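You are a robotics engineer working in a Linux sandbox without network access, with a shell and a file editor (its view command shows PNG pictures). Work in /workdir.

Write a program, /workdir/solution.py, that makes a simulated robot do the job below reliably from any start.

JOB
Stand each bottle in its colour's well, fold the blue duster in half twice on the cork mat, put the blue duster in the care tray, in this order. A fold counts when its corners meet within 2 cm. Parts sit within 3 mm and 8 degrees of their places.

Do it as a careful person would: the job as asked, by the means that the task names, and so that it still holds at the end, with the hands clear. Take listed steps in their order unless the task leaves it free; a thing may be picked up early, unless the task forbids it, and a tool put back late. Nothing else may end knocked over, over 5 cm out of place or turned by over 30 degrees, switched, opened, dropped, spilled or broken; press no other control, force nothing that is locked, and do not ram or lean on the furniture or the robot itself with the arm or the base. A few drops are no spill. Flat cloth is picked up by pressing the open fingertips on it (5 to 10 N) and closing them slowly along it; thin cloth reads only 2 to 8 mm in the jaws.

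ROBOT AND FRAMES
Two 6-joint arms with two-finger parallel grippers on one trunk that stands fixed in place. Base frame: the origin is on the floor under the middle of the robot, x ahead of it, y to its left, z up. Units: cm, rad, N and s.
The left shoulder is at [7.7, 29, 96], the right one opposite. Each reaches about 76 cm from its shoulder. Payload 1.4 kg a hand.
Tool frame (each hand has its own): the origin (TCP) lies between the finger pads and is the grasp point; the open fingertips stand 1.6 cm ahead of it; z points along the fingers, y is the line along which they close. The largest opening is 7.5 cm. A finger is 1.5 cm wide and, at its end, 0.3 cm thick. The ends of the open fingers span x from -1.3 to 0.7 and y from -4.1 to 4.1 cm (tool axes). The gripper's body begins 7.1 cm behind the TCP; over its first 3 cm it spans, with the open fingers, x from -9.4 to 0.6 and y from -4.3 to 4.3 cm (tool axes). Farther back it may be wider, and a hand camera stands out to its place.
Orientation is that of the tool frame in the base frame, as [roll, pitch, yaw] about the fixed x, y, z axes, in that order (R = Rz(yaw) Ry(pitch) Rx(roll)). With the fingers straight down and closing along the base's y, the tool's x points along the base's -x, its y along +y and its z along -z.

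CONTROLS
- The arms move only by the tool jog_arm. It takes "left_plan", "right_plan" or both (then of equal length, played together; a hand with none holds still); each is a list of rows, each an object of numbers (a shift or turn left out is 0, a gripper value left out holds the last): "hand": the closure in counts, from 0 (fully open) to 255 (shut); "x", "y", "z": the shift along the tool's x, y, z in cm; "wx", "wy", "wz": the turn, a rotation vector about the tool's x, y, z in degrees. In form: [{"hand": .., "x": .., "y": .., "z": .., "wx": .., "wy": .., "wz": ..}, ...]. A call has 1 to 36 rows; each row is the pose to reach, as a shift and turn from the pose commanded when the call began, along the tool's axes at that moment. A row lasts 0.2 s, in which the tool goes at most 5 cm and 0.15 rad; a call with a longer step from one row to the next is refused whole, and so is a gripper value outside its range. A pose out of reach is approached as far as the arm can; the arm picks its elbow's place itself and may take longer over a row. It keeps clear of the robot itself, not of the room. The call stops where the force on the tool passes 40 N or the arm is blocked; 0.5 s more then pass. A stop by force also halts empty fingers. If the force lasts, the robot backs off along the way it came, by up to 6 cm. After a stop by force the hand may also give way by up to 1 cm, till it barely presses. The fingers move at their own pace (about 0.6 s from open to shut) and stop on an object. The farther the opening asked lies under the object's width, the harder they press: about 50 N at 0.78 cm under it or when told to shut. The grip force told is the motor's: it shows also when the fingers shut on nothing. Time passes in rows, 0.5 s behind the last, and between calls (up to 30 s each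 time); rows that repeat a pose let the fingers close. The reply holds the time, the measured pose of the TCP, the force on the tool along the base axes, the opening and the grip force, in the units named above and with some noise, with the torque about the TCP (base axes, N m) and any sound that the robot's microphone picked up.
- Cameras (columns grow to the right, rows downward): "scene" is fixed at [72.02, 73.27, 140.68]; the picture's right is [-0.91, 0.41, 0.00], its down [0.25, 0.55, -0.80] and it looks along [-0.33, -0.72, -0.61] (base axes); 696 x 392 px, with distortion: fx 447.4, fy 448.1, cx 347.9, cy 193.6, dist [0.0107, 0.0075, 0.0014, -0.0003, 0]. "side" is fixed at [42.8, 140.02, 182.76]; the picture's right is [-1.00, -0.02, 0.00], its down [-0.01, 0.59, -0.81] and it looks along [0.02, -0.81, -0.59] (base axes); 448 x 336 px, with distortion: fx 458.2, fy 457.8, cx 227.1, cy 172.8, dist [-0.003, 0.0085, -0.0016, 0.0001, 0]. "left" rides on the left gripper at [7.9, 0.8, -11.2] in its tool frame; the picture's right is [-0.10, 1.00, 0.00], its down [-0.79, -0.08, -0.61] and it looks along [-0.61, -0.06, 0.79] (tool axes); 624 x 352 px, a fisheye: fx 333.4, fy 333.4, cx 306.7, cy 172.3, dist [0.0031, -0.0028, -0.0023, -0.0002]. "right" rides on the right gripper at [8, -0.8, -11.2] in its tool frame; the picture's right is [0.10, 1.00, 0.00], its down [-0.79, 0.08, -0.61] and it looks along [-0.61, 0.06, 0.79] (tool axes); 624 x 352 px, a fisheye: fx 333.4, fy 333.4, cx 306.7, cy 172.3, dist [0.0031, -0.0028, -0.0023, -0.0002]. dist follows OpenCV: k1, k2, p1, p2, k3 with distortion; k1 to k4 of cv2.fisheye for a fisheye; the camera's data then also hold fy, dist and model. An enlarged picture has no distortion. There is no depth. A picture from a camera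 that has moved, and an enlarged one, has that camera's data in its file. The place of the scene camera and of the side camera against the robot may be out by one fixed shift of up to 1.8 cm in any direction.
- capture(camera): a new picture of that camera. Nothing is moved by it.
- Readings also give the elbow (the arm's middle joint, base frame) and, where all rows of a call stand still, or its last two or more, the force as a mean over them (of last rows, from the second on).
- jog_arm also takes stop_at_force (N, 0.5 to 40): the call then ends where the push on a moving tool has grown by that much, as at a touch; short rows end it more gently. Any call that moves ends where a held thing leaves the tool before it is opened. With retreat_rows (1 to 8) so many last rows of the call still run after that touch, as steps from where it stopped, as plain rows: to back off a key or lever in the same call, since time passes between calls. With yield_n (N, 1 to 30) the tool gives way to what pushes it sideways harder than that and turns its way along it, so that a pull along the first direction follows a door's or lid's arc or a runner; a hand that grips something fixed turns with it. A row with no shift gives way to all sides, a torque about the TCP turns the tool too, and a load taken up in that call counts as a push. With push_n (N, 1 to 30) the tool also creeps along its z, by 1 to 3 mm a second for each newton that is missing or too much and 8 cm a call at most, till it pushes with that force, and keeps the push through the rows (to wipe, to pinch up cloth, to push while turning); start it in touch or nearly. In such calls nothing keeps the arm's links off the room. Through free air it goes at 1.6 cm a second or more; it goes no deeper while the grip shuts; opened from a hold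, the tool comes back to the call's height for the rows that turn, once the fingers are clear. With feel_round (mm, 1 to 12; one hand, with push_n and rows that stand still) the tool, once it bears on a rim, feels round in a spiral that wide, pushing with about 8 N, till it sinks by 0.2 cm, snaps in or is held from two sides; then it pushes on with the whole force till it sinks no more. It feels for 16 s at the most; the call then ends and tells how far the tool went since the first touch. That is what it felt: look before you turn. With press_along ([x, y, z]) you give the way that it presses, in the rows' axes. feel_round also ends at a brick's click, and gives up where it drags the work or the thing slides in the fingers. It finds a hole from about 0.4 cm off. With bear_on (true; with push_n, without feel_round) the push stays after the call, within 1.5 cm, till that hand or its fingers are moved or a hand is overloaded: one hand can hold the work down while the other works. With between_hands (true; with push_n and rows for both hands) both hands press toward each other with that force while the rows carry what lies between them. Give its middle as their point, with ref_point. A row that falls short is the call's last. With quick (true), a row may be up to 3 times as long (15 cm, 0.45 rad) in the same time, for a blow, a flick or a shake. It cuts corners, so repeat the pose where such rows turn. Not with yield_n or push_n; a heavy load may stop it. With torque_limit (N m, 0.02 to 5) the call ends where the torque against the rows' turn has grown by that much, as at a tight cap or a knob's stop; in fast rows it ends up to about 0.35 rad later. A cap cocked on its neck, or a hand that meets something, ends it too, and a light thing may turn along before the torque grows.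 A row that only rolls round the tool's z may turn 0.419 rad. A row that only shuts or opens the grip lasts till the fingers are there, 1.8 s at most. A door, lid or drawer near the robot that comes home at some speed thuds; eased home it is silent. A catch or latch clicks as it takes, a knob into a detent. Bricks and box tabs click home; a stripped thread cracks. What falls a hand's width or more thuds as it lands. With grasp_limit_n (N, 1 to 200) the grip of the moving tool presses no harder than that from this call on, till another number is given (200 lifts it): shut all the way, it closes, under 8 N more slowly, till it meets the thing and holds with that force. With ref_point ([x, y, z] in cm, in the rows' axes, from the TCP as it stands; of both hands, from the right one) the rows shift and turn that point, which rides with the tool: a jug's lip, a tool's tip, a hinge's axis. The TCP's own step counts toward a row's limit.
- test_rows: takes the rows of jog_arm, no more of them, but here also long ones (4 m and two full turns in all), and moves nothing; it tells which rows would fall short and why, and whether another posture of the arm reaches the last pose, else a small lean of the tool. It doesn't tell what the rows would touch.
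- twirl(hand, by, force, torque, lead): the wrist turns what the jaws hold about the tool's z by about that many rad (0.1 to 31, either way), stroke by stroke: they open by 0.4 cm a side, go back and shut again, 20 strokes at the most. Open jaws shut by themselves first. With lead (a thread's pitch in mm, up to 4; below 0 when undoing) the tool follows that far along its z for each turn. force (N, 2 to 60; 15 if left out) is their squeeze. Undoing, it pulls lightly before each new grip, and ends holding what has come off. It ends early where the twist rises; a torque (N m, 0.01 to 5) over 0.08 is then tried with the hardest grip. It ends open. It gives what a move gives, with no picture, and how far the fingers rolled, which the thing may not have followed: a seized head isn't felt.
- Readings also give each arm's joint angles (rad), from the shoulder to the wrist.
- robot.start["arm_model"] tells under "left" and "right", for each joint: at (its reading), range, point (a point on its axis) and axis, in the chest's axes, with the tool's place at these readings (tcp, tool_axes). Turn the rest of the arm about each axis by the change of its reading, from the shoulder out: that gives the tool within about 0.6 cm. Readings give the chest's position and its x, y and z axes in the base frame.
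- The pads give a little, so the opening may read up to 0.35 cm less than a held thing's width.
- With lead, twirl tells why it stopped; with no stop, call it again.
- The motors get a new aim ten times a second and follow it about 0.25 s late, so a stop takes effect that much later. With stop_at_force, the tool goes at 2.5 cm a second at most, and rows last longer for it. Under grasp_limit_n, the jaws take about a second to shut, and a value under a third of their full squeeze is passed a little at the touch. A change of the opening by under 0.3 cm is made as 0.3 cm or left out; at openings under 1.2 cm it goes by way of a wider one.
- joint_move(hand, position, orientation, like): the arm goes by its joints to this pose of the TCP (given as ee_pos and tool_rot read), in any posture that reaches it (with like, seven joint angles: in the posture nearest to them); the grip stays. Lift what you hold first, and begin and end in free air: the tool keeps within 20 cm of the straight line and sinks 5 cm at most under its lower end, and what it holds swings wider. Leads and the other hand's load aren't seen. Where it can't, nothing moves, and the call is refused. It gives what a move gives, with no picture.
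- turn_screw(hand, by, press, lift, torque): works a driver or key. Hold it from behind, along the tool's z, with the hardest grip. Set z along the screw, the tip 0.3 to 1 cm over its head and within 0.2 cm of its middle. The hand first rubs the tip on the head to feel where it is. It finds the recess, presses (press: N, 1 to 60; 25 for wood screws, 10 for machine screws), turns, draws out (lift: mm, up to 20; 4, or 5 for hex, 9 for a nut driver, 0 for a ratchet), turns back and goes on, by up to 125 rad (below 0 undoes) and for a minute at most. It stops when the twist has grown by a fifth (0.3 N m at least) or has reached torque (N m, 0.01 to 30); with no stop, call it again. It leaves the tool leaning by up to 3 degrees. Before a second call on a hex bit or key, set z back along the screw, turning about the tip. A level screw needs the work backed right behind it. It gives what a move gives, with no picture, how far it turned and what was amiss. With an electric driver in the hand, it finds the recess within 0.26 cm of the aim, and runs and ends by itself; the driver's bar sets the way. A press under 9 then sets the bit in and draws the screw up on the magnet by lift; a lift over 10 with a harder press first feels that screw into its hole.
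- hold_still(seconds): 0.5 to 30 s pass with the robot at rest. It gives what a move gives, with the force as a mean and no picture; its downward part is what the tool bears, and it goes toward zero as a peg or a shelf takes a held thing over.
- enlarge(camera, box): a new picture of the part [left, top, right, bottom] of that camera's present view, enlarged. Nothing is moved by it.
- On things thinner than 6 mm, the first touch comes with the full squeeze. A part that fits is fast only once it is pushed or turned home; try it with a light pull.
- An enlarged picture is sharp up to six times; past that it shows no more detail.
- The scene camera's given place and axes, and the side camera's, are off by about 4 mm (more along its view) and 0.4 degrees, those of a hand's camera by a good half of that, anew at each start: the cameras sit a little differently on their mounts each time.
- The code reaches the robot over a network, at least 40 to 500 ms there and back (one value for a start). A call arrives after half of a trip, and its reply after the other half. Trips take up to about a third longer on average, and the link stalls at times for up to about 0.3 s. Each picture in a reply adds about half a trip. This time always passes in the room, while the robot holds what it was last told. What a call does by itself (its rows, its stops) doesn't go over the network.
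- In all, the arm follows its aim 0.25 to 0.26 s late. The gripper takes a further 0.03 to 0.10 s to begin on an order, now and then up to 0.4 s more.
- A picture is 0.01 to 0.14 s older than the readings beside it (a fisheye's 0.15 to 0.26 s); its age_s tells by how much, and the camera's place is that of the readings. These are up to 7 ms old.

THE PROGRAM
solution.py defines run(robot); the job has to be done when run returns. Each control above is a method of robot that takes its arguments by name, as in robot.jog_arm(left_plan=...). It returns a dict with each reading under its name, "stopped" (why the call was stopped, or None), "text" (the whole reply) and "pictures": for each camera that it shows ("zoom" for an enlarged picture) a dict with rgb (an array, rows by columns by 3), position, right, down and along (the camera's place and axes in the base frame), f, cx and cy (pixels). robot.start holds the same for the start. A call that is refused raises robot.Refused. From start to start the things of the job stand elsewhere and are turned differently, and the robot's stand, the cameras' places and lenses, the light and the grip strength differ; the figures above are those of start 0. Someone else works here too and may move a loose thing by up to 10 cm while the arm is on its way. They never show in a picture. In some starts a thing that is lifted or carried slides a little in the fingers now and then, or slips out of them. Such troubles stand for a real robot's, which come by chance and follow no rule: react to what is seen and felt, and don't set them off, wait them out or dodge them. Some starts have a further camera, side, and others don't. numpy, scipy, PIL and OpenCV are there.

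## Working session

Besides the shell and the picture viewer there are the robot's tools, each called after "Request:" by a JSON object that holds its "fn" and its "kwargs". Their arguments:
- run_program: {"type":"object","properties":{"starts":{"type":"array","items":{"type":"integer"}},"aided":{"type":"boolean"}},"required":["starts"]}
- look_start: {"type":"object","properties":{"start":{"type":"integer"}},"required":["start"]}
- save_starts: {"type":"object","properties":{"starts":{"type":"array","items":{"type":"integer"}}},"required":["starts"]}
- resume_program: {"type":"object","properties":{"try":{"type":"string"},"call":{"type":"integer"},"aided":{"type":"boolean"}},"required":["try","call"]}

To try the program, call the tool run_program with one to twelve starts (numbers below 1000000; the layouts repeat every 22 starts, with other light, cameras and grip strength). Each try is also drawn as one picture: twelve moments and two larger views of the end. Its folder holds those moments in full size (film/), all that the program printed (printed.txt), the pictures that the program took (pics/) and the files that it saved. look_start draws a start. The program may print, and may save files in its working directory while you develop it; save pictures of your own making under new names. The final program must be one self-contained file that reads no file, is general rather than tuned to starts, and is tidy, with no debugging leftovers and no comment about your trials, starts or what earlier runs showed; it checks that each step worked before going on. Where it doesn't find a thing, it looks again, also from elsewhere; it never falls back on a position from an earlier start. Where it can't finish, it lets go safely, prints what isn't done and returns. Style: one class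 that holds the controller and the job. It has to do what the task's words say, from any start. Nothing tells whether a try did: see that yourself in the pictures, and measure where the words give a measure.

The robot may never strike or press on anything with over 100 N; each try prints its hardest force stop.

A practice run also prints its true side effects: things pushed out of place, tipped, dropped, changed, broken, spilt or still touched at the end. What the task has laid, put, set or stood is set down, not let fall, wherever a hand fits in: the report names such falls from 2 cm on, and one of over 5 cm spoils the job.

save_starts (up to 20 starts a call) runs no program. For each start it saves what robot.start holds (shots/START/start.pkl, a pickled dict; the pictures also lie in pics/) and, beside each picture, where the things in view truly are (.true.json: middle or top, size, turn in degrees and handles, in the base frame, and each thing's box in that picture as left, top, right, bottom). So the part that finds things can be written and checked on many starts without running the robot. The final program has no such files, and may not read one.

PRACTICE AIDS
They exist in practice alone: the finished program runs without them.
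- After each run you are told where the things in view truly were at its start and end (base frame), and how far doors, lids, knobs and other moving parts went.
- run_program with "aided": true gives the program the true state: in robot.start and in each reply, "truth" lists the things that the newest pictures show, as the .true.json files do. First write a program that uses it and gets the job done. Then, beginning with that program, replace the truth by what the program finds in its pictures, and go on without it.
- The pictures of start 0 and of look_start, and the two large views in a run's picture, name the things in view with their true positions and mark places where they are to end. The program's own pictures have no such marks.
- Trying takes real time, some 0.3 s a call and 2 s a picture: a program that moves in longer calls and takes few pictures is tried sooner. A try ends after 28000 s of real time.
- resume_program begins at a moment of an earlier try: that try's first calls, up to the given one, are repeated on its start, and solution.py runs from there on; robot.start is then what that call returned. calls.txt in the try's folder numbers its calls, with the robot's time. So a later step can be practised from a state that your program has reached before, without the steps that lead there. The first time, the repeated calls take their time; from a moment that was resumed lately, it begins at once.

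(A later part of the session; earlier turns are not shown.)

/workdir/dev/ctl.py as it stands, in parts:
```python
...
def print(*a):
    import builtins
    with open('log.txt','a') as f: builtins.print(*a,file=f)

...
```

```bash
cd /workdir; grep -n -A8 "^def scoop" bak/src_082/*.py | cut -c1-200; grep -n -A32 "def press" bak/src_082/50_duster.py | cut -c1-170; for r in 062 063 064 065 066 068 069; do echo == $r; grep -h -E "^(EXP|PINCH|lifted)" runs/${r}_*/log.txt | sed 's/0,/,/g; s/0)/)/g' | cut -c1-135 | head -7; done
```

```text
bak/src_082/20_outline.py:28:def scoop(rim, inward, bite=3.25, width=4.2, facing=None, step=0.0, lead=0.0):
bak/src_082/20_outline.py-29-    """A pinch at the rim: one finger holds the cloth down, the other comes from the bare mat.
bak/src_082/20_outline.py-30-
bak/src_082/20_outline.py-31-    For several layers that one is kept lower by `step`, and it may start early by `lead`."""
bak/src_082/20_outline.py-32-    return SimpleNamespace(anchor=rim + bite * inward, inward=inward, width=width, facing=facing, slide=1.0,
bak/src_082/20_outline.py-33-                           step=step, lead=lead, push=PINCH_FORCE - (step > 0) - (lead > 0), sight=5)
bak/src_082/20_outline.py-34-
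bak/src_082/20_outline.py-35-
bak/src_082/20_outline.py-36-def ridge(place, facing):
94:    def press(self, hand, spot):
95-        """Bear on the duster and shut the fingers; in a scoop, the outer one does the sliding
96-        and is kept lower by the thickness of the layers.
97-
98-        The wrist is turned against the give that the push causes in it."""
99-        (position, axes), tip, arm = self.pose(hand), self.tip(hand), self.arms[hand]
100-        wrist = forward(arm, inverse(arm, position, axes)[0])[2][3]
101-        hinge = at_height(across(direction(self.outward(hand, wrist))), 0)
102-        spin = -WRIST_GIVE * spot.push * (np.cross(tip - wrist, UP) @ hinge) * hinge
103-        swing, down = np.cross(spin, position - wrist), (self.mat[2] - 0.8 - tip[2]) * UP
104-        closing = at_height(unit(axes[:2, 1]) * np.sign(axes[:2, 1] @ spot.inward), 0)
105-
106-        def row(sunk, braced, opening, led=0.0):
107-            tilt = turn(np.cross(closing, UP) * np.arcsin(spot.step / max(opening, 2.2)) * min(2 * sunk, 1))
108-            still = tip + closing * (spot.slide * spot.width / 2 + led * spot.lead) + spot.step * UP
109-            moved = still - tilt @ (tip - position + closing * spot.slide * opening / 2) - position
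110-            return make_row((moved + down * sunk + swing * braced) @ axes,
111-                            turn_vector(turn(spin * braced) @ tilt) @ axes, opening)
112-
113-        rows = [row(sunk, braced, spot.width)
114-                for sunk, braced in ((0.25, 0), (0.5, 0), (0.75, 0.1), (1, 0.5), (1, 1), (1, 1))]
115-        rows += [row(1, 1, spot.width, led) for led in (0.5, 1)]
116-        rows += [row(1, 1, opening, 1) for opening in np.linspace(spot.width, 0, int(spot.width / 0.55) + 1)[1:]]
117-        self.jog({hand: rows}, push_n=spot.push, press_along=(-UP @ axes).tolist(), grasp_limit_n=200)
118-        self.set_fingers([hand], 0)
119-        return swing + closing * spot.lead, spin
120-
121-    def ease_up(self, braces, height):
122-        """Take back the push and the wrists' turn of a pinch, and lift by about this height."""
123-        plans = {}
124-        for hand, (swing, spin) in braces.items():
125-            axes = self.pose(hand)[1]
126-            plans[hand] = [make_row(part * ((height + 2) * UP - swing) @ axes, -part * spin @ axes)
== 062
EXP begin ((-16.1, 10.8, 0.1), (-16.0, 10.3, 0.9), (-18.0, -18.2, 1.9), (-16.8, -17.7, 1.0)) pair d [ 0.5  1.3 28.  28.5 28.6 29.1]
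lifted 0.22 [-0.04  0.25  1.11]
PINCH True right w0.22
EXP lifted right tip [-0.04  0.25  1.11] [ 0.06  7.44 -2.01] 0.22
EXP high right tip [-0.17  0.21  7.17] [-0.17  7.4  -2.02] 0.22
EXP high ((-15.8, 9.4, 0.1), (-16.9, 7.8, 1.1), (-17.9, -15.0, 10.5), (-15.9, -17.0, 7.6)) pair d [ 1.9  2.8 22.8 24.5 24.8 26.4]
lifted 0.22 [-0.36  0.32  1.55]
== 063
EXP begin ((-16.1, 10.8, 0.1), (-16.0, 10.3, 0.9), (-18.0, -18.2, 1.9), (-16.8, -17.7, 1.0)) pair d [ 0.5  1.3 28.  28.5 28.6 29.1]
lifted 0.22 [0.01 0.41 1.5 ]
PINCH True right w0.22
EXP lifted right tip [0.01 0.41 1.5 ] [ 0.1  12.87 -2.51] 0.22
EXP high right tip [-0.21  0.2   7.53] [-0.17 12.72 -2.54] 0.22
EXP high ((-15.4, 11.1, 0.1), (-17.7, 9.1, 0.6), (-18.4, -15.9, 9.4), (-16.8, -16.8, 6.5)) pair d [ 1.8  3.  25.  25.9 27.2 27.9]
lifted 0.22 [-0.38  0.11  1.72]
== 064
EXP begin ((-16.1, 10.8, 0.1), (-16.0, 10.3, 0.9), (-18.0, -18.2, 1.9), (-16.8, -17.7, 1.0)) pair d [ 0.5  1.3 28.  28.5 28.6 29.1]
lifted 0.22 [0.37 0.62 0.2 ]
PINCH True right w0.22
EXP lifted right tip [0.37 0.62 0.2 ] [ 0.82  6.19 -2.2 ] 0.22
EXP high right tip [-0.1   0.4   5.92] [-0.29  5.56 -2.16] 0.22
EXP high ((-15.9, 9.7, 0.1), (-16.3, 8.8, 0.9), (-17.8, -13.7, 9.0), (-15.8, -16.7, 6.6)) pair d [ 1.   3.6 22.5 23.5 25.5 26.4]
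lifted 0.30 [-0.45  0.16  0.56]
== 065
EXP begin ((-5.1, 10.5, 1.2), (-5.6, 9.2, 0.1), (-5.4, -18.7, 0.1), (-6.2, -17.7, 1.5)) pair d [ 1.3  1.4 26.9 27.9 28.2 29.2]
lifted 0.41 [0.41 0.3  1.88]
PINCH True right w0.41
EXP pinched ((-5.0, 10.0, 1.0), (-5.6, 9.2, 0.1), (-5.7, -16.0, 1.8), (-6.8, -15.9, 4.3)) pair d [ 1.   1.1 25.1 25.2 26.  26. ]
EXP apex ((-5.0, 10.2, 1.1), (-5.6, 9.2, 0.1), (-6.1, -6.9, 13.5), (-7.4, -7.0, 15.8)) pair d [ 1.2  1.3 16.1 16.3 17.1 17.4]
EXP placed ((-5.1, 10.3, 1.1), (-5.6, 9.2, 0.1), (-7.0, 6.7, 5.7), (-9.1, 6.6, 7.3)) pair d [1.2 2.1 2.9 4.1 4.4 5.4]
EXP box [14.67 15.99] 0.99
== 066
EXP begin ((-5.1, 10.5, 1.2), (-5.6, 9.2, 0.1), (-5.4, -18.7, 0.1), (-6.2, -17.7, 1.5)) pair d [ 1.3  1.4 26.9 27.9 28.2 29.2]
lifted 0.18 [-0.29 -0.23  1.65]
PINCH True right w0.18
PINCH False left w4.0
EXP no pinch
== 068
EXP begin ((-5.1, 10.5, 1.2), (-5.6, 9.2, 0.1), (-5.4, -18.7, 0.1), (-6.2, -17.7, 1.5)) pair d [ 1.3  1.4 26.9 27.9 28.2 29.2]
lifted 0.18 [ 0.14 -0.24  1.6 ]
PINCH True right w0.18
lifted 0.18 [0.01 0.23 2.04]
PINCH True left w0.18
EXP pinched ((-6.2, 10.1, 0.3), (-5.7, 10.1, 0.1), (-6.1, -18.4, 0.1), (-6.8, -16.8, 1.4)) pair d [ 0.5  1.7 26.9 26.9 28.5 28.5]
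EXP hung ((-7.7, 6.1, 4.2), (-8.0, 3.8, 3.7), (-8.5, -3.9, 4.0), (-7.6, -4.1, 7.6)) pair d [ 0.9  2.3  7.7  7.9 10.  10.2]
== 069
EXP begin ((-5.1, 10.5, 1.2), (-5.6, 9.2, 0.1), (-5.4, -18.7, 0.1), (-6.2, -17.7, 1.5)) pair d [ 1.3  1.4 26.9 27.9 28.2 29.2]
lifted 0.18 [ 0.09 -0.39  0.89]
PINCH True right w0.18
lifted 0.18 [-0.16  0.29  2.21]
PINCH True left w0.18
EXP pinched ((-7.2, 10.4, 0.2), (-6.9, 10.3, 0.1), (-6.1, -18.2, 0.2), (-7.1, -16.0, 1.5)) pair d [ 0.3  2.4 26.3 26.4 28.5 28.6]
EXP hung ((-8.6, 5.3, 4.2), (-7.0, 2.8, 4.3), (-7.5, -4.7, 4.7), (-8.4, -4.4, 8.1)) pair d [ 0.9  3.   7.3  7.5  9.7 10.1]
```

```bash
cd /workdir/runs; cat > /workdir/dev/stows.py <<'E'
import sys,glob,re,numpy as np
np.set_printoptions(precision=1,suppress=True,linewidth=200)
for d in sorted(sum((glob.glob(f'/workdir/runs/{a}*') for a in sys.argv[1:]),[])):
    L=open(d+'/log.txt').read().split('\n'); last=None
    for i,l in enumerate(L):
        m=re.match(r'EXP (\w+) (\(\(.*\)\)) d \[(.*?)\]',l)
        if not m: continue
        k=np.array(eval(m[2])); rel=k[:,:2]-k[:,:2].mean(0)
        if m[1]=='survey2': last=(rel,k,m[3])
        if m[1]=='pinched3' and last:
            o=np.argsort(last[1][:,2]); w=[x for x in L[i-6:i] if x.startswith('PINCH')]
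            print(d[-12:],w[-1:] ); print('  mat ',*last[0][o],'z',last[1][o,2],last[2].split()[-1])
        if m[1] in('pinched3','in3','tray') and last: print('  '+m[1][:4].ljust(4),*rel[o],'z',k[o,2],m[3].split()[-1])
E
python3 /workdir/dev/stows.py 08[2-8]
```

```text
/082_start45 ['PINCH True right w0.28']
  mat  [0.4 1.1] [-0.2 -0.4] [-1.  -1.7] [0.8 1.1] z [0.1 0.8 1.1 1.4] 3.3
  pinc [0.3 1.2] [-1. -1.] [-0.3 -1.3] [0.9 1.1] z [0.1 0.6 0.8 0.8] 2.8
  in3  [-0.5  1.8] [-0.8 -1.2] [ 0.8 -1.4] [0.5 0.8] z [0.4 0.7 1.  1.4] 3.4
  tray [-0.5  1.8] [-0.8 -1.2] [ 0.8 -1.4] [0.5 0.8] z [0.4 0.7 1.  1.3] 3.4
/082_start46 ['PINCH True right w0.24']
  mat  [0.3 1.2] [0.6 0. ] [-0.9 -0.9] [ 0.1 -0.3] z [0.1 0.2 0.9 3. ] 2.4
  pinc [-0.8  0.1] [-0.2 -1. ] [ 0.8 -0.3] [0.2 1.1] z [0.1 0.2 0.5 1.2] 2.2
  in3  [-0.5 -0.1] [ 0. -1.] [ 0.7 -0.4] [-0.3  1.4] z [0.4 0.6 0.5 1.5] 2.4
  tray [-0.5 -0.1] [ 0. -1.] [ 0.7 -0.4] [-0.3  1.5] z [0.4 0.6 0.5 1.5] 2.5
/082_start50 ['PINCH True right w0.21']
  mat  [0.4 1.8] [-0.6 -1.1] [-0.7  0.5] [ 0.9 -1. ] z [0.3 0.5 1.7 2.3] 3.1
  pinc [-0.5  1.4] [-1.4 -0.6] [0.6 0.4] [ 1.3 -1.3] z [0.3 0.7 0.9 1.4] 3.2
  in3  [-0.8  1.6] [-1.5 -0.5] [0.8 0.1] [ 1.4 -1.2] z [0.6 1.  1.7 2.1] 3.6
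  tray [-0.8  1.6] [-1.5 -0.6] [0.8 0.2] [ 1.4 -1.2] z [0.6 0.9 1.7 2.2] 3.6
/082_start54 ['PINCH True right w0.57']
  mat  [-0.9 -9.6] [1.2 4.7] [-0.5  2. ] [0.  2.8] z [0.5 0.9 1.  1.8] 14.5
  pinc [-0.8 -9. ] [1.4 4.4] [-0.6  1.7] [0.1 2.8] z [1.4 1.2 1.3 1.1] 13.6
  in3  [ 2.1 -9.3] [0.1 4.7] [-1.5  1.9] [-0.8  2.7] z [1.6 1.1 1.6 1.4] 14.1
  tray [ 2.1 -9.4] [0.1 4.8] [-1.3  1.8] [-0.8  2.8] z [1.3 1.1 1.4 1.4] 14.3
/086_start66 ['PINCH True right w0.6']
  mat  [0.1 0.9] [-0.6 -0.4] [ 0.3 -1. ] [0.1 0.5] z [0.1 0.1 0.1 1.4] 1.9
  pinc [0.1 0.9] [-0.5 -0.3] [ 0.4 -0.9] [0.1 0.4] z [0.1 0.1 0.1 1.4] 1.8
  in3  [-0.4  0.7] [ 0.2 -0. ] [ 0.8 -0.5] [-0.6 -0.1] z [0.4 0.4 0.4 2.3] 1.7
  tray [-0.4  0.6] [0.2 0.1] [ 0.8 -0.5] [-0.6 -0.1] z [0.4 0.4 0.4 2.3] 1.7
/087_start89 ['PINCH True right w0.23']
  mat  [-3.5  1. ] [ 0.9 -1. ] [1.1 0.7] [ 1.4 -0.8] z [0.1 0.1 0.1 0.2] 5.2
  pinc [-3.5  0.8] [ 1.2 -0.9] [0.7 0.8] [ 1.7 -0.6] z [0.1 0.1 0.1 0.2] 5.4
  in3  [-3.6  1.4] [ 1.9 -1.3] [-0.3  0.5] [ 2.1 -0.7] z [1.1 0.4 0.7 1. ] 6.1
  tray [-3.6  1.4] [ 1.9 -1.3] [-0.4  0.5] [ 2.1 -0.6] z [1.1 0.4 0.6 0.9] 6.1
/087_start94 ['PINCH True right w0.11']
  mat  [ 0.1 -0.7] [-0.4 -0.4] [0.7 1.2] [-0.4 -0.3] z [0.1 0.2 0.3 1.3] 2.
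  pinc [ 0.3 -0.7] [-0.4 -0.2] [0.6 1.5] [-0.6 -0.5] z [0.1 0.2 0.3 1.3] 2.3
  in3  [ 0.5 -0.3] [-0.3  0.2] [0.3 1.7] [-0.5 -1.5] z [0.4 0.5 0.9 1.8] 3.3
  tray [ 0.5 -0.3] [-0.3  0.2] [0.3 1.7] [-0.5 -1.5] z [0.4 0.5 0.9 1.8] 3.3
/087_start96 ['PINCH True right w0.32']
  mat  [-0.1  0. ] [-2.1 -0.4] [1.  0.4] [ 1.3 -0.2] z [0.1 0.1 0.4 0.9] 3.4
  pinc [-0.   0.1] [-2.1 -0.4] [1.  0.4] [ 1.2 -0.1] z [0.1 0.1 0.6 0.9] 3.2
  in3  [-0.2  0.1] [-0.7  0.1] [0.5 0.1] [ 0.5 -0.4] z [0.8 0.6 1.5 1.6] 1.3
  tray [-0.2  0.1] [-0.7  0.2] [0.5 0.1] [ 0.5 -0.4] z [0.8 0.6 1.5 1.6] 1.3
/087_start98 ['PINCH True right w0.32']
  mat  [ 0.3 -1.1] [-0.   0.1] [0.3 1. ] [-0.7 -0.1] z [0.1 0.1 0.2 1.2] 2.1
  pinc [ 0.4 -1. ] [0.1 0.2] [0.3 0.9] [-0.8 -0.2] z [0.1 0.1 0.4 1.4] 1.9
  in3  [ 0.4 -0.3] [0.4 0.3] [0.3 0.6] [-1.1 -0.5] z [0.4 0.4 1.  1.8] 1.8
  tray [ 0.4 -0.4] [0.4 0.4] [0.2 0.5] [-1.1 -0.5] z [0.4 0.4 1.  1.8] 1.7
/087_start99 ['PINCH True right w0.17']
  mat  [-1.7 -0.7] [0.6 1.7] [ 1.4 -1.7] [-0.2  0.8] z [0.1 0.2 1.3 2.2] 3.5
  pinc [-1.8 -0.6] [0.5 2.2] [ 1.4 -1.3] [-0.  -0.3] z [0.1 0.1 1.2 0.7] 3.6
  in3  [-0.5  0.9] [0.6 2.6] [-0.4 -0.2] [ 0.1 -3.4] z [0.4 2.5 2.9 1.3] 6.
  tray [-0.5  0.9] [0.6 2.6] [-0.4 -0.2] [ 0.2 -3.3] z [0.4 2.4 2.9 1.3] 5.9
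088_start110 ['PINCH True right w0.36']
  mat  [ 0.8 -1.8] [-0.2  2.1] [-0.8 -0.8] [0.1 0.6] z [0.2 0.8 1.  1.3] 4.
  pinc [ 0.8 -1.7] [-0.1  1.7] [-0.8 -0.7] [0.1 0.8] z [0.2 1.3 1.  1.3] 3.5
  in3  [ 0.6 -0.2] [0.3 0.4] [-0.9 -0.5] [0.1 0.4] z [0.4 1.8 1.4 1.6] 1.5
  tray [ 0.6 -0.1] [0.4 0.3] [-0.9 -0.5] [0.1 0.4] z [0.4 1.7 1.4 1.6] 1.6
088_start112 ['PINCH True right w0.19']
  mat  [-0.8 -3.8] [-2.  -2.8] [1.7 1.7] [1.2 4.8] z [0.1 0.2 0.3 1.5] 8.9
  pinc [-1.  -3.7] [-2.  -2.7] [1.6 1.6] [1.4 4.8] z [0.1 0.2 0.1 1.2] 8.8
  in3  [-4.9  6.6] [-5.7  5.4] [ 5.7 -7.8] [ 4.9 -4.1] z [-0.2  0.   0.7  0.4] 17.8
  tray [-4.9  6.5] [-5.7  5.3] [ 5.8 -7.7] [ 4.9 -4.2] z [-0.2  0.   0.7  0.4] 17.8
088_start119 ['PINCH True right w0.18']
  mat  [-0.3 -0.1] [-0.5 -2. ] [-0.9  0.2] [1.8 2.1] z [0.1 0.3 0.3 0.6] 4.7
  pinc [-0.4 -0.2] [-0.4 -2.1] [-0.9  0.2] [1.7 2. ] z [0.1 0.4 0.3 0.6] 4.6
  in3  [0.  0.8] [-2.6 -3.1] [-0.3  1.2] [2.8 1. ] z [0.4 0.4 0.6 0.9] 6.8
  tray [0.  0.8] [-2.6 -3. ] [-0.4  1.2] [2.8 1. ] z [0.4 0.4 0.6 0.9] 6.7
```

```bash
cd /workdir/runs; for d in 088_*; do echo $d; grep -h -E "^CURL" $d/log.txt | awk '{ if ($4=="before") {b=$0; sub(/.*before/,"",b); printf "\n  %s %s %s", $2,$3,b} else {a=$0; sub(/.*true/,"",a); printf "  -> %s", a} } END{print ""}' | grep -v '^$' | sed 's/seen //; s/true //; s/diag/d/g' | head -8; done; cat /workdir/dev/mock.py
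```

```text
088_start110
  FL c3  0.91 [0.9 1.6] z 1.00 d 39.83  ->  [0.2 1.4] z 1.30 d 40.48
  FR c0  0.62 [0.1 0.3] z 0.30 d 41.03
  NL c2  0.64 [ 0.4 -0.2] z 0.10 d 41.03
  NR c1  0.19 [-0.2  0.1] z -0.10 d 40.48
088_start111
088_start112
  FL c3  0.91 [0.9 1.4] z 1.00 d 39.75  ->  [0.1 1.1] z 1.10 d 40.54
  FR c0  0.51 [-0.1  0.2] z 0.60 d 41.16
  NL c2  0.72 [0.4 0.2] z 0.00 d 41.16
  NR c1  0.47 [0.1 0.3] z 0.10 d 40.46
088_start113
  FL c0  0.67 [-0.1  0.5] z 1.20 d 40.17
  FR c3  1.31 [0.6 1.7] z 1.20 d 38.11  ->  [-0.8  1. ] z 0.10 d 39.65
  NL c1  1.57 [1.2 0.4] z 0.10 d 39.65  ->  [0.7 0.3] z 0.10 d 40.11
  NR c2  0.56 [ 1.2 -0.1] z 0.60 d 40.22
088_start114
088_start115
088_start116
  FL c3  0.99 [1.  1.3] z 0.90 d 39.67  ->  [0.7 0.9] z 1.10 d 40.16
  FR c0  0.57 [0.1 0. ] z 1.10 d 41.44
  NL c2  0.42 [ 0.2 -0.1] z 0.10 d 41.44
  NR c1  0.71 [ 0.5 -0.1] z 0.10 d 40.38
088_start117
088_start118
  FL c3  1.00 [0.8 1.1] z 0.90 d 39.82  ->  [0.2 1. ] z 1.00 d 40.31
  FR c0  0.40 [-0.2  0.4] z 0.80 d 40.94
  NL c2  0.58 [0.1 0.2] z 0.10 d 40.94
  NR c1  0.40 [ 0.3 -0.1] z 0.10 d 40.52
088_start119
  FL c3  0.21 [-0.3  0. ] z 0.30 d 41.03
  FR c0  0.74 [-0.5  1.1] z 1.20 d 41.05
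  NL c2  0.46 [ 0.2 -0. ] z -0.20 d 41.05
  NR c1  0.98 [ 1. -0.] z 0.10 d 41.03  ->  [1.  0.1] z 0.00 d 40.96
088_start120
088_start131
  FL c3  0.32 [-0.2  0.2] z 0.70 d 41.18
  FR c2  1.61 [0.5 2. ] z 0.10 d 39.82  ->  [-0.2  0.5] z 0.10 d 41.28
  NL c0  0.56 [ 0.1 -0. ] z -0.20 d 41.28
  NR c1  0.72 [ 0.8 -0.1] z 0.20 d 41.12
"""Dry run of the duster steps on an ideal robot, with synthetic maps."""
from harness import *
import glob
class Fake:
    def __init__(s,st): s.st=dict(st); s.f=open('/tmp/mock.log','w'); s.n=0; s.truth={}; s.t=0; s.calls=[]
    def jog_arm(s,**k):
        s.n+=1; rows=0
        for h in HANDS:
            if h+'_plan' in k:
                P=k[h+'_plan']; rows=len(P); r=P[-1]; R=Rotation.from_euler('xyz',s.st[h+'_tool_rot']).as_matrix()
                d=np.array([r['x'],r['y'],r['z']])
                if 'stop_at_force' in k: d=d*0.11
                s.st[h+'_ee_pos']=(np.array(s.st[h+'_ee_pos'])+R@d).tolist()
                s.st[h+'_tool_rot']=Rotation.from_matrix(R@turn(np.radians([r['wx'],r['wy'],r['wz']]))).as_euler('xyz').tolist()
                if 'hand' in r: s.st[h+'_gripper_width']=max(.2,7.5*(1-r['hand']/255))
        s.t+=.2*rows+.7; s.st=dict(s.st,stopped=None,text=''); return s.st
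    def hold_still(s,seconds): s.t+=seconds; return s.st
class M(Dev):
    def look(s,n): return s.views[n]
    def look_closer(s,n,p): return s.views[n]
    def shift_seen(s,*a): return np.zeros(2)
    def save(s): pass
    def short(s,*a): pass
    def planned(s,*a): pass
    def find_tray(s,*a): return True
    def stage(s,n,*a,**k): n.startswith(('surv','tray','pinch')) or print('  ',n,round(s.robot.t),*[(s.tip(h)-s.mat).round(1) for h in HANDS],*[np.degrees(s.stance(h)).round() for h in HANDS])
    def move(s,paths,*a,**k):
        w=min(s.margin(h,p) for h in paths for p in paths[h]); n=len(next(iter(paths.values())))
        g=min(s.gaps({h:paths[h][i] for h in paths}).min() for i in range(n))
        if w<0.04 or g<2: print('     tight: margin %.2f gap %.1f'%(w,g),[f.name for f in traceback.extract_stack()[-5:-1]])
        return super().move(paths,*a,**k)
    def note(s,*v):
        if v[0] in('stances','EXP stroke tip'): print('      ',*[fmt(x) for x in v])
    def look_at_duster(s,hands):
        g=plane_grid(s.duster_place,34,.2); w=s.work_place(); P=s.script.pop(0)
        if len(P)==2: c,size=P; P=np.array(c)+(SQUARE+.5)*size
        mask=cv2.fillPoly(np.zeros(g.shape[:2],np.uint8),[((np.array(P)+w-g[0,0])/.2).round().astype(np.int32)],1)>0
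        return make_map(g,mask,mask&False,[])
def dry(v,ck='018_start4',mat=None):
    j=restore(M,sorted(glob.glob(f'/workdir/runs/{ck}/ck*'),key=lambda f:int(f.split('ck')[-1][:-4]))[0]); j.robot=Fake(j.state); j.v=v; j.rounds=9
    if mat is not None:
        d=np.array(mat)-j.mat[:2]; j.mat[:2]+=d; j.tray.bed+=d; j.tray.middle+=d; j.duster_place=j.mat[:2].copy()
        for b in j.bottles.values(): b[:2]+=d
    tb=j.tray.bed-j.work_place()
    y0=max(min(12,j.mat[1]+21-14.7-4)-j.work_place()[1],3); j.script=[((0,0),(29.4,29.4)),((2,0),(14.4,29.4)),((2,y0),(14.4,29.4)),((2,y0),(14.4,14.7)),((1.5,4),(14.7,14.7)),(tb-7.5,(14.7,14.7))]
    t=time.time(); j.fold_and_stow_duster(); print('sim',round(j.robot.t),'cpu %.1f'%(time.time()-t))
if __name__=='__main__':
    from b import BASE
    for m in eval(sys.argv[1]): print('MAT',m); dry(dict(BASE,until=1e9,**eval(sys.argv[2])),'053_start11',m)
```

```bash
cd /workdir/runs; for d in 088_* 087_*; do echo -n "${d:0:3}${d:9} "; grep -h -E "^(HUNG|BOX|PINCH|MAP)" $d/log.txt | awk '/^HUNG/{gsub(/corner/,"c"); s=$3; for(i=4;i<=NF;i+=4) s=s" "substr($i,1,1) $(i+2) $(i+3); printf " | %s", s} /^MAP/{a=$4} /^BOX 0/{printf " =%d", a} /^BOX 1/{exit}'; echo; done | cut -c1-330
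```

```text
088110  =116 | 34.6 lc1d3.6 rc3d2.0 =363 | 20.4 lc1d3.1 rc0d0.8 =511 | 25.0 lc3d0.2 rc0d0.8 =826 =861 =856
088111 
088112  =158 | 28.4 lc1d5.1 rc3d4.3 =432 | 21.8 lc1d4.5 rc0d0.7 =426 | 27.1 lc3d0.4 rc0d0.4 =837 =866 =863
088113  =192 | 33.3 lc1d2.2 rc3d0.3 =431 | 0.0 lc1d2.3 rc2d0.2 =268 | 31.2 lc1d2.2 rc3d0.8 =386 | 26.7 lc0d0.1 rc3d0.8 =807 =829 =842
088114  =152 =158 | 0.0 lc1d4.5 =174 | 29.1 lc1d4.7 rc3d3.3 =385 | 24.7 lc0d1.5 rc3d3.2 =626 =686 | 0.0 lc1d0.8
088115  =134 | 34.9 lc1d1.1 rc3d7.9 =466 | 27.2 lc1d0.8 rc0d1.2 =782 =777 | 27.1 lc2d1.3 rc3d0.2 =773 =779 | 27.3 lc1d0.5 rc0d1.1 =795 =794 | 27.1 lc2d0.5 rc3d0.4
088116  =143 | 27.6 lc1d2.7 rc3d4.8 =290 | 23.2 lc1d2.6 rc0d0.3 =584 | 27.9 lc3d0.3 rc0d0.6 =868 =863 =859
088117  =163 | 40.3 lc1d0.7 rc3d0.1 =586 | 25.8 lc1d0.8 rc2d0.8 =683 =696 | 26.2 lc0d0.4 rc3d0.8 =706 =725 | 26.5 lc1d1.2 rc2d1.6
088118  =160 | 26.5 lc1d6.2 rc3d4.8 =356 | 18.4 lc1d6.1 rc0d0.7 =430 | 27.1 lc3d0.8 rc0d0.7 =794 =854 =850
088119  =140 | 31.5 lc1d6.9 rc3d2.7 =477 | 25.3 lc1d4.1 rc0d1.1 =614 | 25.0 lc3d1.8 rc0d0.9 =826 =857 =849
088120  =135 | 30.3 lc1d2.4 rc3d1.3 =450 | 21.6 lc1d2.4 rc0d1.3 =367 | 26.3 lc3d1.1 rc0d1.3 =763 =763 | 26.8 lc2d1.4 rc1d0.9
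088131  =214 | 26.1 lc1d2.1 rc3d5.0 =317 | 19.6 lc1d2.6 rc2d0.3 =434 | 25.9 lc3d0.8 rc2d0.4 =827 =862 =859
08788  =121 | 29.3 lc1d2.4 rc3d2.8 =297 | 21.4 lc1d2.4 rc0d1.6 =612 | 25.4 lc3d0.7 rc0d1.5 =689 =704 =673 | 0.0 lc2d0.3 =252 | 31.2 lc2d0.3 rc0d3.4 =299 | 16.9 lc3d1.1 rc0d3.6 =733 =770
08789  =170 | 32.1 lc1d3.4 rc3d1.0 =363 | 24.3 lc1d3.7 rc2d0.5 =512 | 27.5 lc3d1.7 rc2d0.5 =828 =858 =853
08790  =166 | 31.1 lc1d3.6 rc3d5.1 =372 =369 | 0.0 lc1d3.4 =178 | 37.5 lc1d2.9 rc3d0.5 =426 =441 | 0.0 rc3d1.0 =268 | 31.4 lc1d9.9 rc3d1.6 =488 | 30.9 lc1d11.3 rc2d0.8 =616 | 26.9 lc3d0.3 rc2d0.8 =825 =865
08791  =192 | 32.2 lc1d0.7 rc3d0.6 =397 | 19.4 lc1d0.8 rc2d1.2 =654 =668 | 26.1 lc0d0.4 rc3d1.1 =781 =839 =827
08792  =157 | 0.0 lc1d5.1 =197 | 32.6 lc1d5.3 rc3d0.6 =331 | 26.6 lc0d0.2 rc3d0.5 =760 =760 =755
08793  =136 | 35.4 lc1d1.8 rc3d7.5 =567 | 26.9 lc1d1.8 rc0d0.3 =842 =855 =854
08794  =141 | 27.6 lc1d2.5 rc3d4.9 =263 | 19.0 lc1d2.9 rc0d0.6 =436 | 25.1 lc3d0.3 rc0d0.6 =812 =852 =841
08795  =180 | 0.0 rc3d0.2 =339 | 31.4 lc2d9.2 rc3d0.3 =495 | 31.6 lc1d11.4 rc0d0.6 =403 | 22.6 lc3d3.1 rc0d0.5 =696 =762 =781
08796  =161 | 27.7 lc1d5.3 rc3d0.6 =416 | 20.1 lc1d5.6 rc0d0.6 =400 | 0.0 lc3d0.6 rc3d35.7 =265 | 41.0 lc3d0.6 rc1d1.0 =490 | 26.8 lc2d0.2 rc1d1.0 =843 =856 =854
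08797  =149 | 32.7 lc1d5.8 rc3d2.9 =503 | 25.9 lc1d3.6 rc0d1.4 =442 | 26.6 lc3d0.3 rc0d1.3 =821 =867 =857
08798  =126 | 30.6 lc1d1.8 rc3d0.8 =353 | 20.3 lc1d1.8 rc0d0.8 =389 | 24.8 lc3d1.1 rc0d0.6 =829 =857 =854
08799  =151 | 35.0 lc1d2.3 rc3d0.3 =473 | 23.9 lc1d3.3 rc2d0.5 =739 =784 =798
```

```bash
cd /workdir/runs; grep -v -E "capture|enlarge" 088_start111/log.txt | cut -c1-190 | awk 'NR>5' | grep -n -E "STOP|held|plans|ring|seated|fallen|raising|BOTTLES|SND|step" | head -70
```

```text
6:held [2.58 0.25 4.95] [0.01 0.01 1.  ] (0.84) -0.22
8:held [2.36 0.11 4.94] [-0.01 -0.    1.  ] (0.69, 0.42, 0.16, 0.19) -0.33
10:held [2.35 0.09 5.  ] [0. 0. 1.] (0.80) -0.28
11:  #22 t37.1 jog_arm n=5  r [46.45, -16.83, 84.43] F[-1.2, 0.0, -0.7] w1.38 STOP stopped in row 5 (right hand): the held thing left the tool; the commanded pose is now the measured one
15:fallen? [0.48 0.29 0.42] [0.84 0.77 1.  ] [ 42.19 -21.28  74.39] [ 42.8  -15.69  76.47] [-0.06 -1.    0.  ]
16:raising 0.96 [ 42.43 -23.15  77.28] [-0.01  0.7   1.59] 3.56 [ 42.49 -25.73  82.14] [ 0.43  0.76 -2.09]
23:fallen? [0.35] [1.] [ 40.99 -26.98  74.39] [ 41.24 -24.47  76.47] [0.07 1.   0.  ]
25:fallen? [0.39 0.51 0.38] [0.84 0.75 1.  ] [ 42.19 -21.58  74.39] [ 42.8  -15.69  76.47] [-0.06 -1.    0.  ]
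26:raising 0.96 [ 42.41 -23.11  77.28] [-0.01  0.7   1.59] 3.56 [ 42.46 -25.73  82.14] [ 0.43  0.76 -2.09]
33:fallen? [0.35] [1.] [ 40.99 -26.98  74.39] [ 42.28 -24.77  76.47] [-0.08  1.    0.  ]
35:fallen? [0.48 0.39 0.38] [0.84 0.75 1.  ] [ 42.19 -21.28  74.39] [ 42.8  -15.69  76.47] [-0.06 -1.    0.  ]
36:raising 0.96 [ 42.42 -23.07  77.32] [-0.01  0.7   1.59] 3.56 [ 42.48 -25.73  82.14] [ 0.43  0.76 -2.09]
43:fallen? [0.35] [1.] [ 40.99 -26.98  74.39] [ 42.28 -24.77  76.47] [-0.08  1.    0.  ]
45:fallen? [0.39 0.51 0.39] [0.84 0.75 1.  ] [ 42.19 -21.58  74.39] [ 42.8  -15.69  76.47] [-0.06 -1.    0.  ]
46:raising 0.96 [ 42.39 -23.12  77.26] [-0.01  0.7   1.58] 3.56 [ 42.44 -25.71  82.14] [ 0.43  0.76 -2.09]
53:fallen? [0.35] [1.] [ 40.99 -26.98  74.39] [ 42.28 -24.77  76.47] [-0.08  1.    0.  ]
55:fallen? [0.48 0.29 0.42] [0.84 0.75 1.  ] [ 42.19 -21.28  74.39] [ 42.8  -15.69  76.47] [-0.06 -1.    0.  ]
56:raising 0.96 [ 42.39 -23.12  77.28] [-0.01  0.7   1.59] 3.56 [ 42.49 -25.81  82.14] [ 0.43  0.76 -2.09]
63:fallen? [0.35] [1.] [ 40.69 -26.98  74.39] [ 42.28 -24.77  76.47] [-0.08  1.    0.  ]
65:fallen? [0.52 0.29 0.42] [0.84 0.76 1.  ] [ 42.19 -21.28  74.39] [ 42.8  -15.69  76.47] [-0.06 -1.    0.  ]
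66:raising 0.96 [ 42.35 -23.09  77.26] [-0.01  0.7   1.58] 3.56 [ 42.36 -25.64  82.14] [ 0.43  0.76 -2.09]
73:fallen? [0.35] [1.] [ 43.09 -26.68  74.39] [ 42.28 -24.77  76.47] [-0.08  1.    0.  ]
75:fallen? [0.47 0.34 0.42] [0.84 0.75 1.  ] [ 42.49 -20.38  74.39] [ 42.8  -15.69  76.47] [-0.06 -1.    0.  ]
76:raising 0.96 [ 42.35 -23.13  77.24] [-0.01  0.7   1.58] 3.56 [ 42.42 -25.68  82.14] [ 0.43  0.76 -2.09]
83:fallen? [0.35] [1.] [ 43.39 -27.28  74.39] [ 41.84 -25.67  76.47] [0.07 1.   0.  ]
85:fallen? [0.39 0.5  0.31] [0.84 0.76 1.  ] [ 42.19 -21.58  74.39] [ 42.8  -15.69  76.47] [-0.06 -1.    0.  ]
86:raising 0.96 [ 42.33 -23.13  77.21] [-0.01  0.7   1.58] 3.56 [ 42.43 -25.79  82.14] [ 0.43  0.76 -2.09]
93:fallen? [0.35] [1.] [ 40.99 -27.58  74.39] [ 42.5  -15.99  76.47] [-0.06 -1.    0.  ]
106:fallen? [0.98 0.85 0.88] [0.58 0.62 0.35] [ 43.69 -24.88  74.39] [ 45.76 -20.21  76.47] [-0.35 -0.94  0.  ]
107:plans {red: (1.41, 0.35), yellow: (1.26, 0.55), green: (1.50, 0.45)}
109:fallen? [0.83] [0.78] [ 43.99 -24.58  74.39] [ 49.71 -23.66  76.47] [0.96 0.3  0.  ]
114:held [ 2.72 -0.01  4.91] [0.02 0.   1.  ] (0.76) -0.20
116:held [ 2.73 -0.1   4.85] [0.01 0.01 1.  ] (0.78) -0.24
118:held [ 2.78 -0.08  4.96] [0.01 0.01 1.  ] (0.76) -0.12
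120:held [ 3.84 -0.08  6.38] [ 0. -0.  1.] (0.44, 0.88) 1.62
121:ring [ 57.36 -17.74  77.  ] [ 0.27  0.49 -0.08] 0.41
123:held [ 3.86 -0.09  6.37] [0.01 0.   1.  ] (0.92) 1.62
124:  #177 t323.6 jog_arm n=4  r [54.44, -17.95, 87.06] F[1.5, 1.0, 0.4] w0.0 STOP stopped in row 4 (right hand): the held thing left the tool; the commanded pose is now the measured one
128:fallen? [0.18 0.3  0.63] [0.7  0.87 0.81] [ 47.29 -18.58  74.39] [ 51.69 -19.14  76.47] [-1.   -0.01  0.  ]
129:raising 0.96 [ 44.5  -18.85  77.16] [0.7  0.02 0.03] 3.56 [ 42.39 -25.81  82.14] [ 0.43  0.76 -2.08]
131:fallen? [0.47] [0.97] [ 49.99 -18.28  74.39] [ 42.59 -18.58  76.47] [1. 0. 0.]
133:fallen? [0.18 0.3  0.65] [0.68 0.89 0.83] [ 47.29 -18.58  74.39] [ 51.69 -19.14  76.47] [-1.   -0.01  0.  ]
134:raising 0.96 [ 44.52 -18.87  77.18] [0.7  0.03 0.04] 3.56 [ 42.37 -25.73  82.14] [ 0.43  0.76 -2.09]
136:fallen? [0.47] [1.] [ 49.99 -18.28  74.39] [ 42.59 -18.58  76.47] [1. 0. 0.]
138:fallen? [0.18 0.3  0.63] [0.72 0.87 0.96] [ 47.29 -18.88  74.39] [ 51.69 -19.14  76.47] [-1.   -0.01  0.  ]
139:raising 0.96 [ 44.5  -18.87  77.14] [0.7  0.02 0.03] 3.56 [ 42.36 -25.68  82.14] [ 0.43  0.76 -2.09]
141:fallen? [0.47] [1.] [ 50.29 -18.28  74.39] [ 42.29 -18.58  76.47] [1. 0. 0.]
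143:fallen? [0.18 0.3  0.59] [0.7  0.89 0.94] [ 47.29 -18.88  74.39] [ 51.69 -19.14  76.47] [-1.   -0.01  0.  ]
144:raising 0.96 [ 44.49 -18.88  77.14] [0.7  0.02 0.03] 3.56 [ 42.34 -25.69  82.14] [ 0.43  0.76 -2.09]
146:fallen? [0.47] [0.92] [ 50.59 -18.58  74.39] [ 52.29 -18.84  76.47] [-1.   -0.01  0.  ]
158:BOTTLES a bottle could not be stood in its well
```

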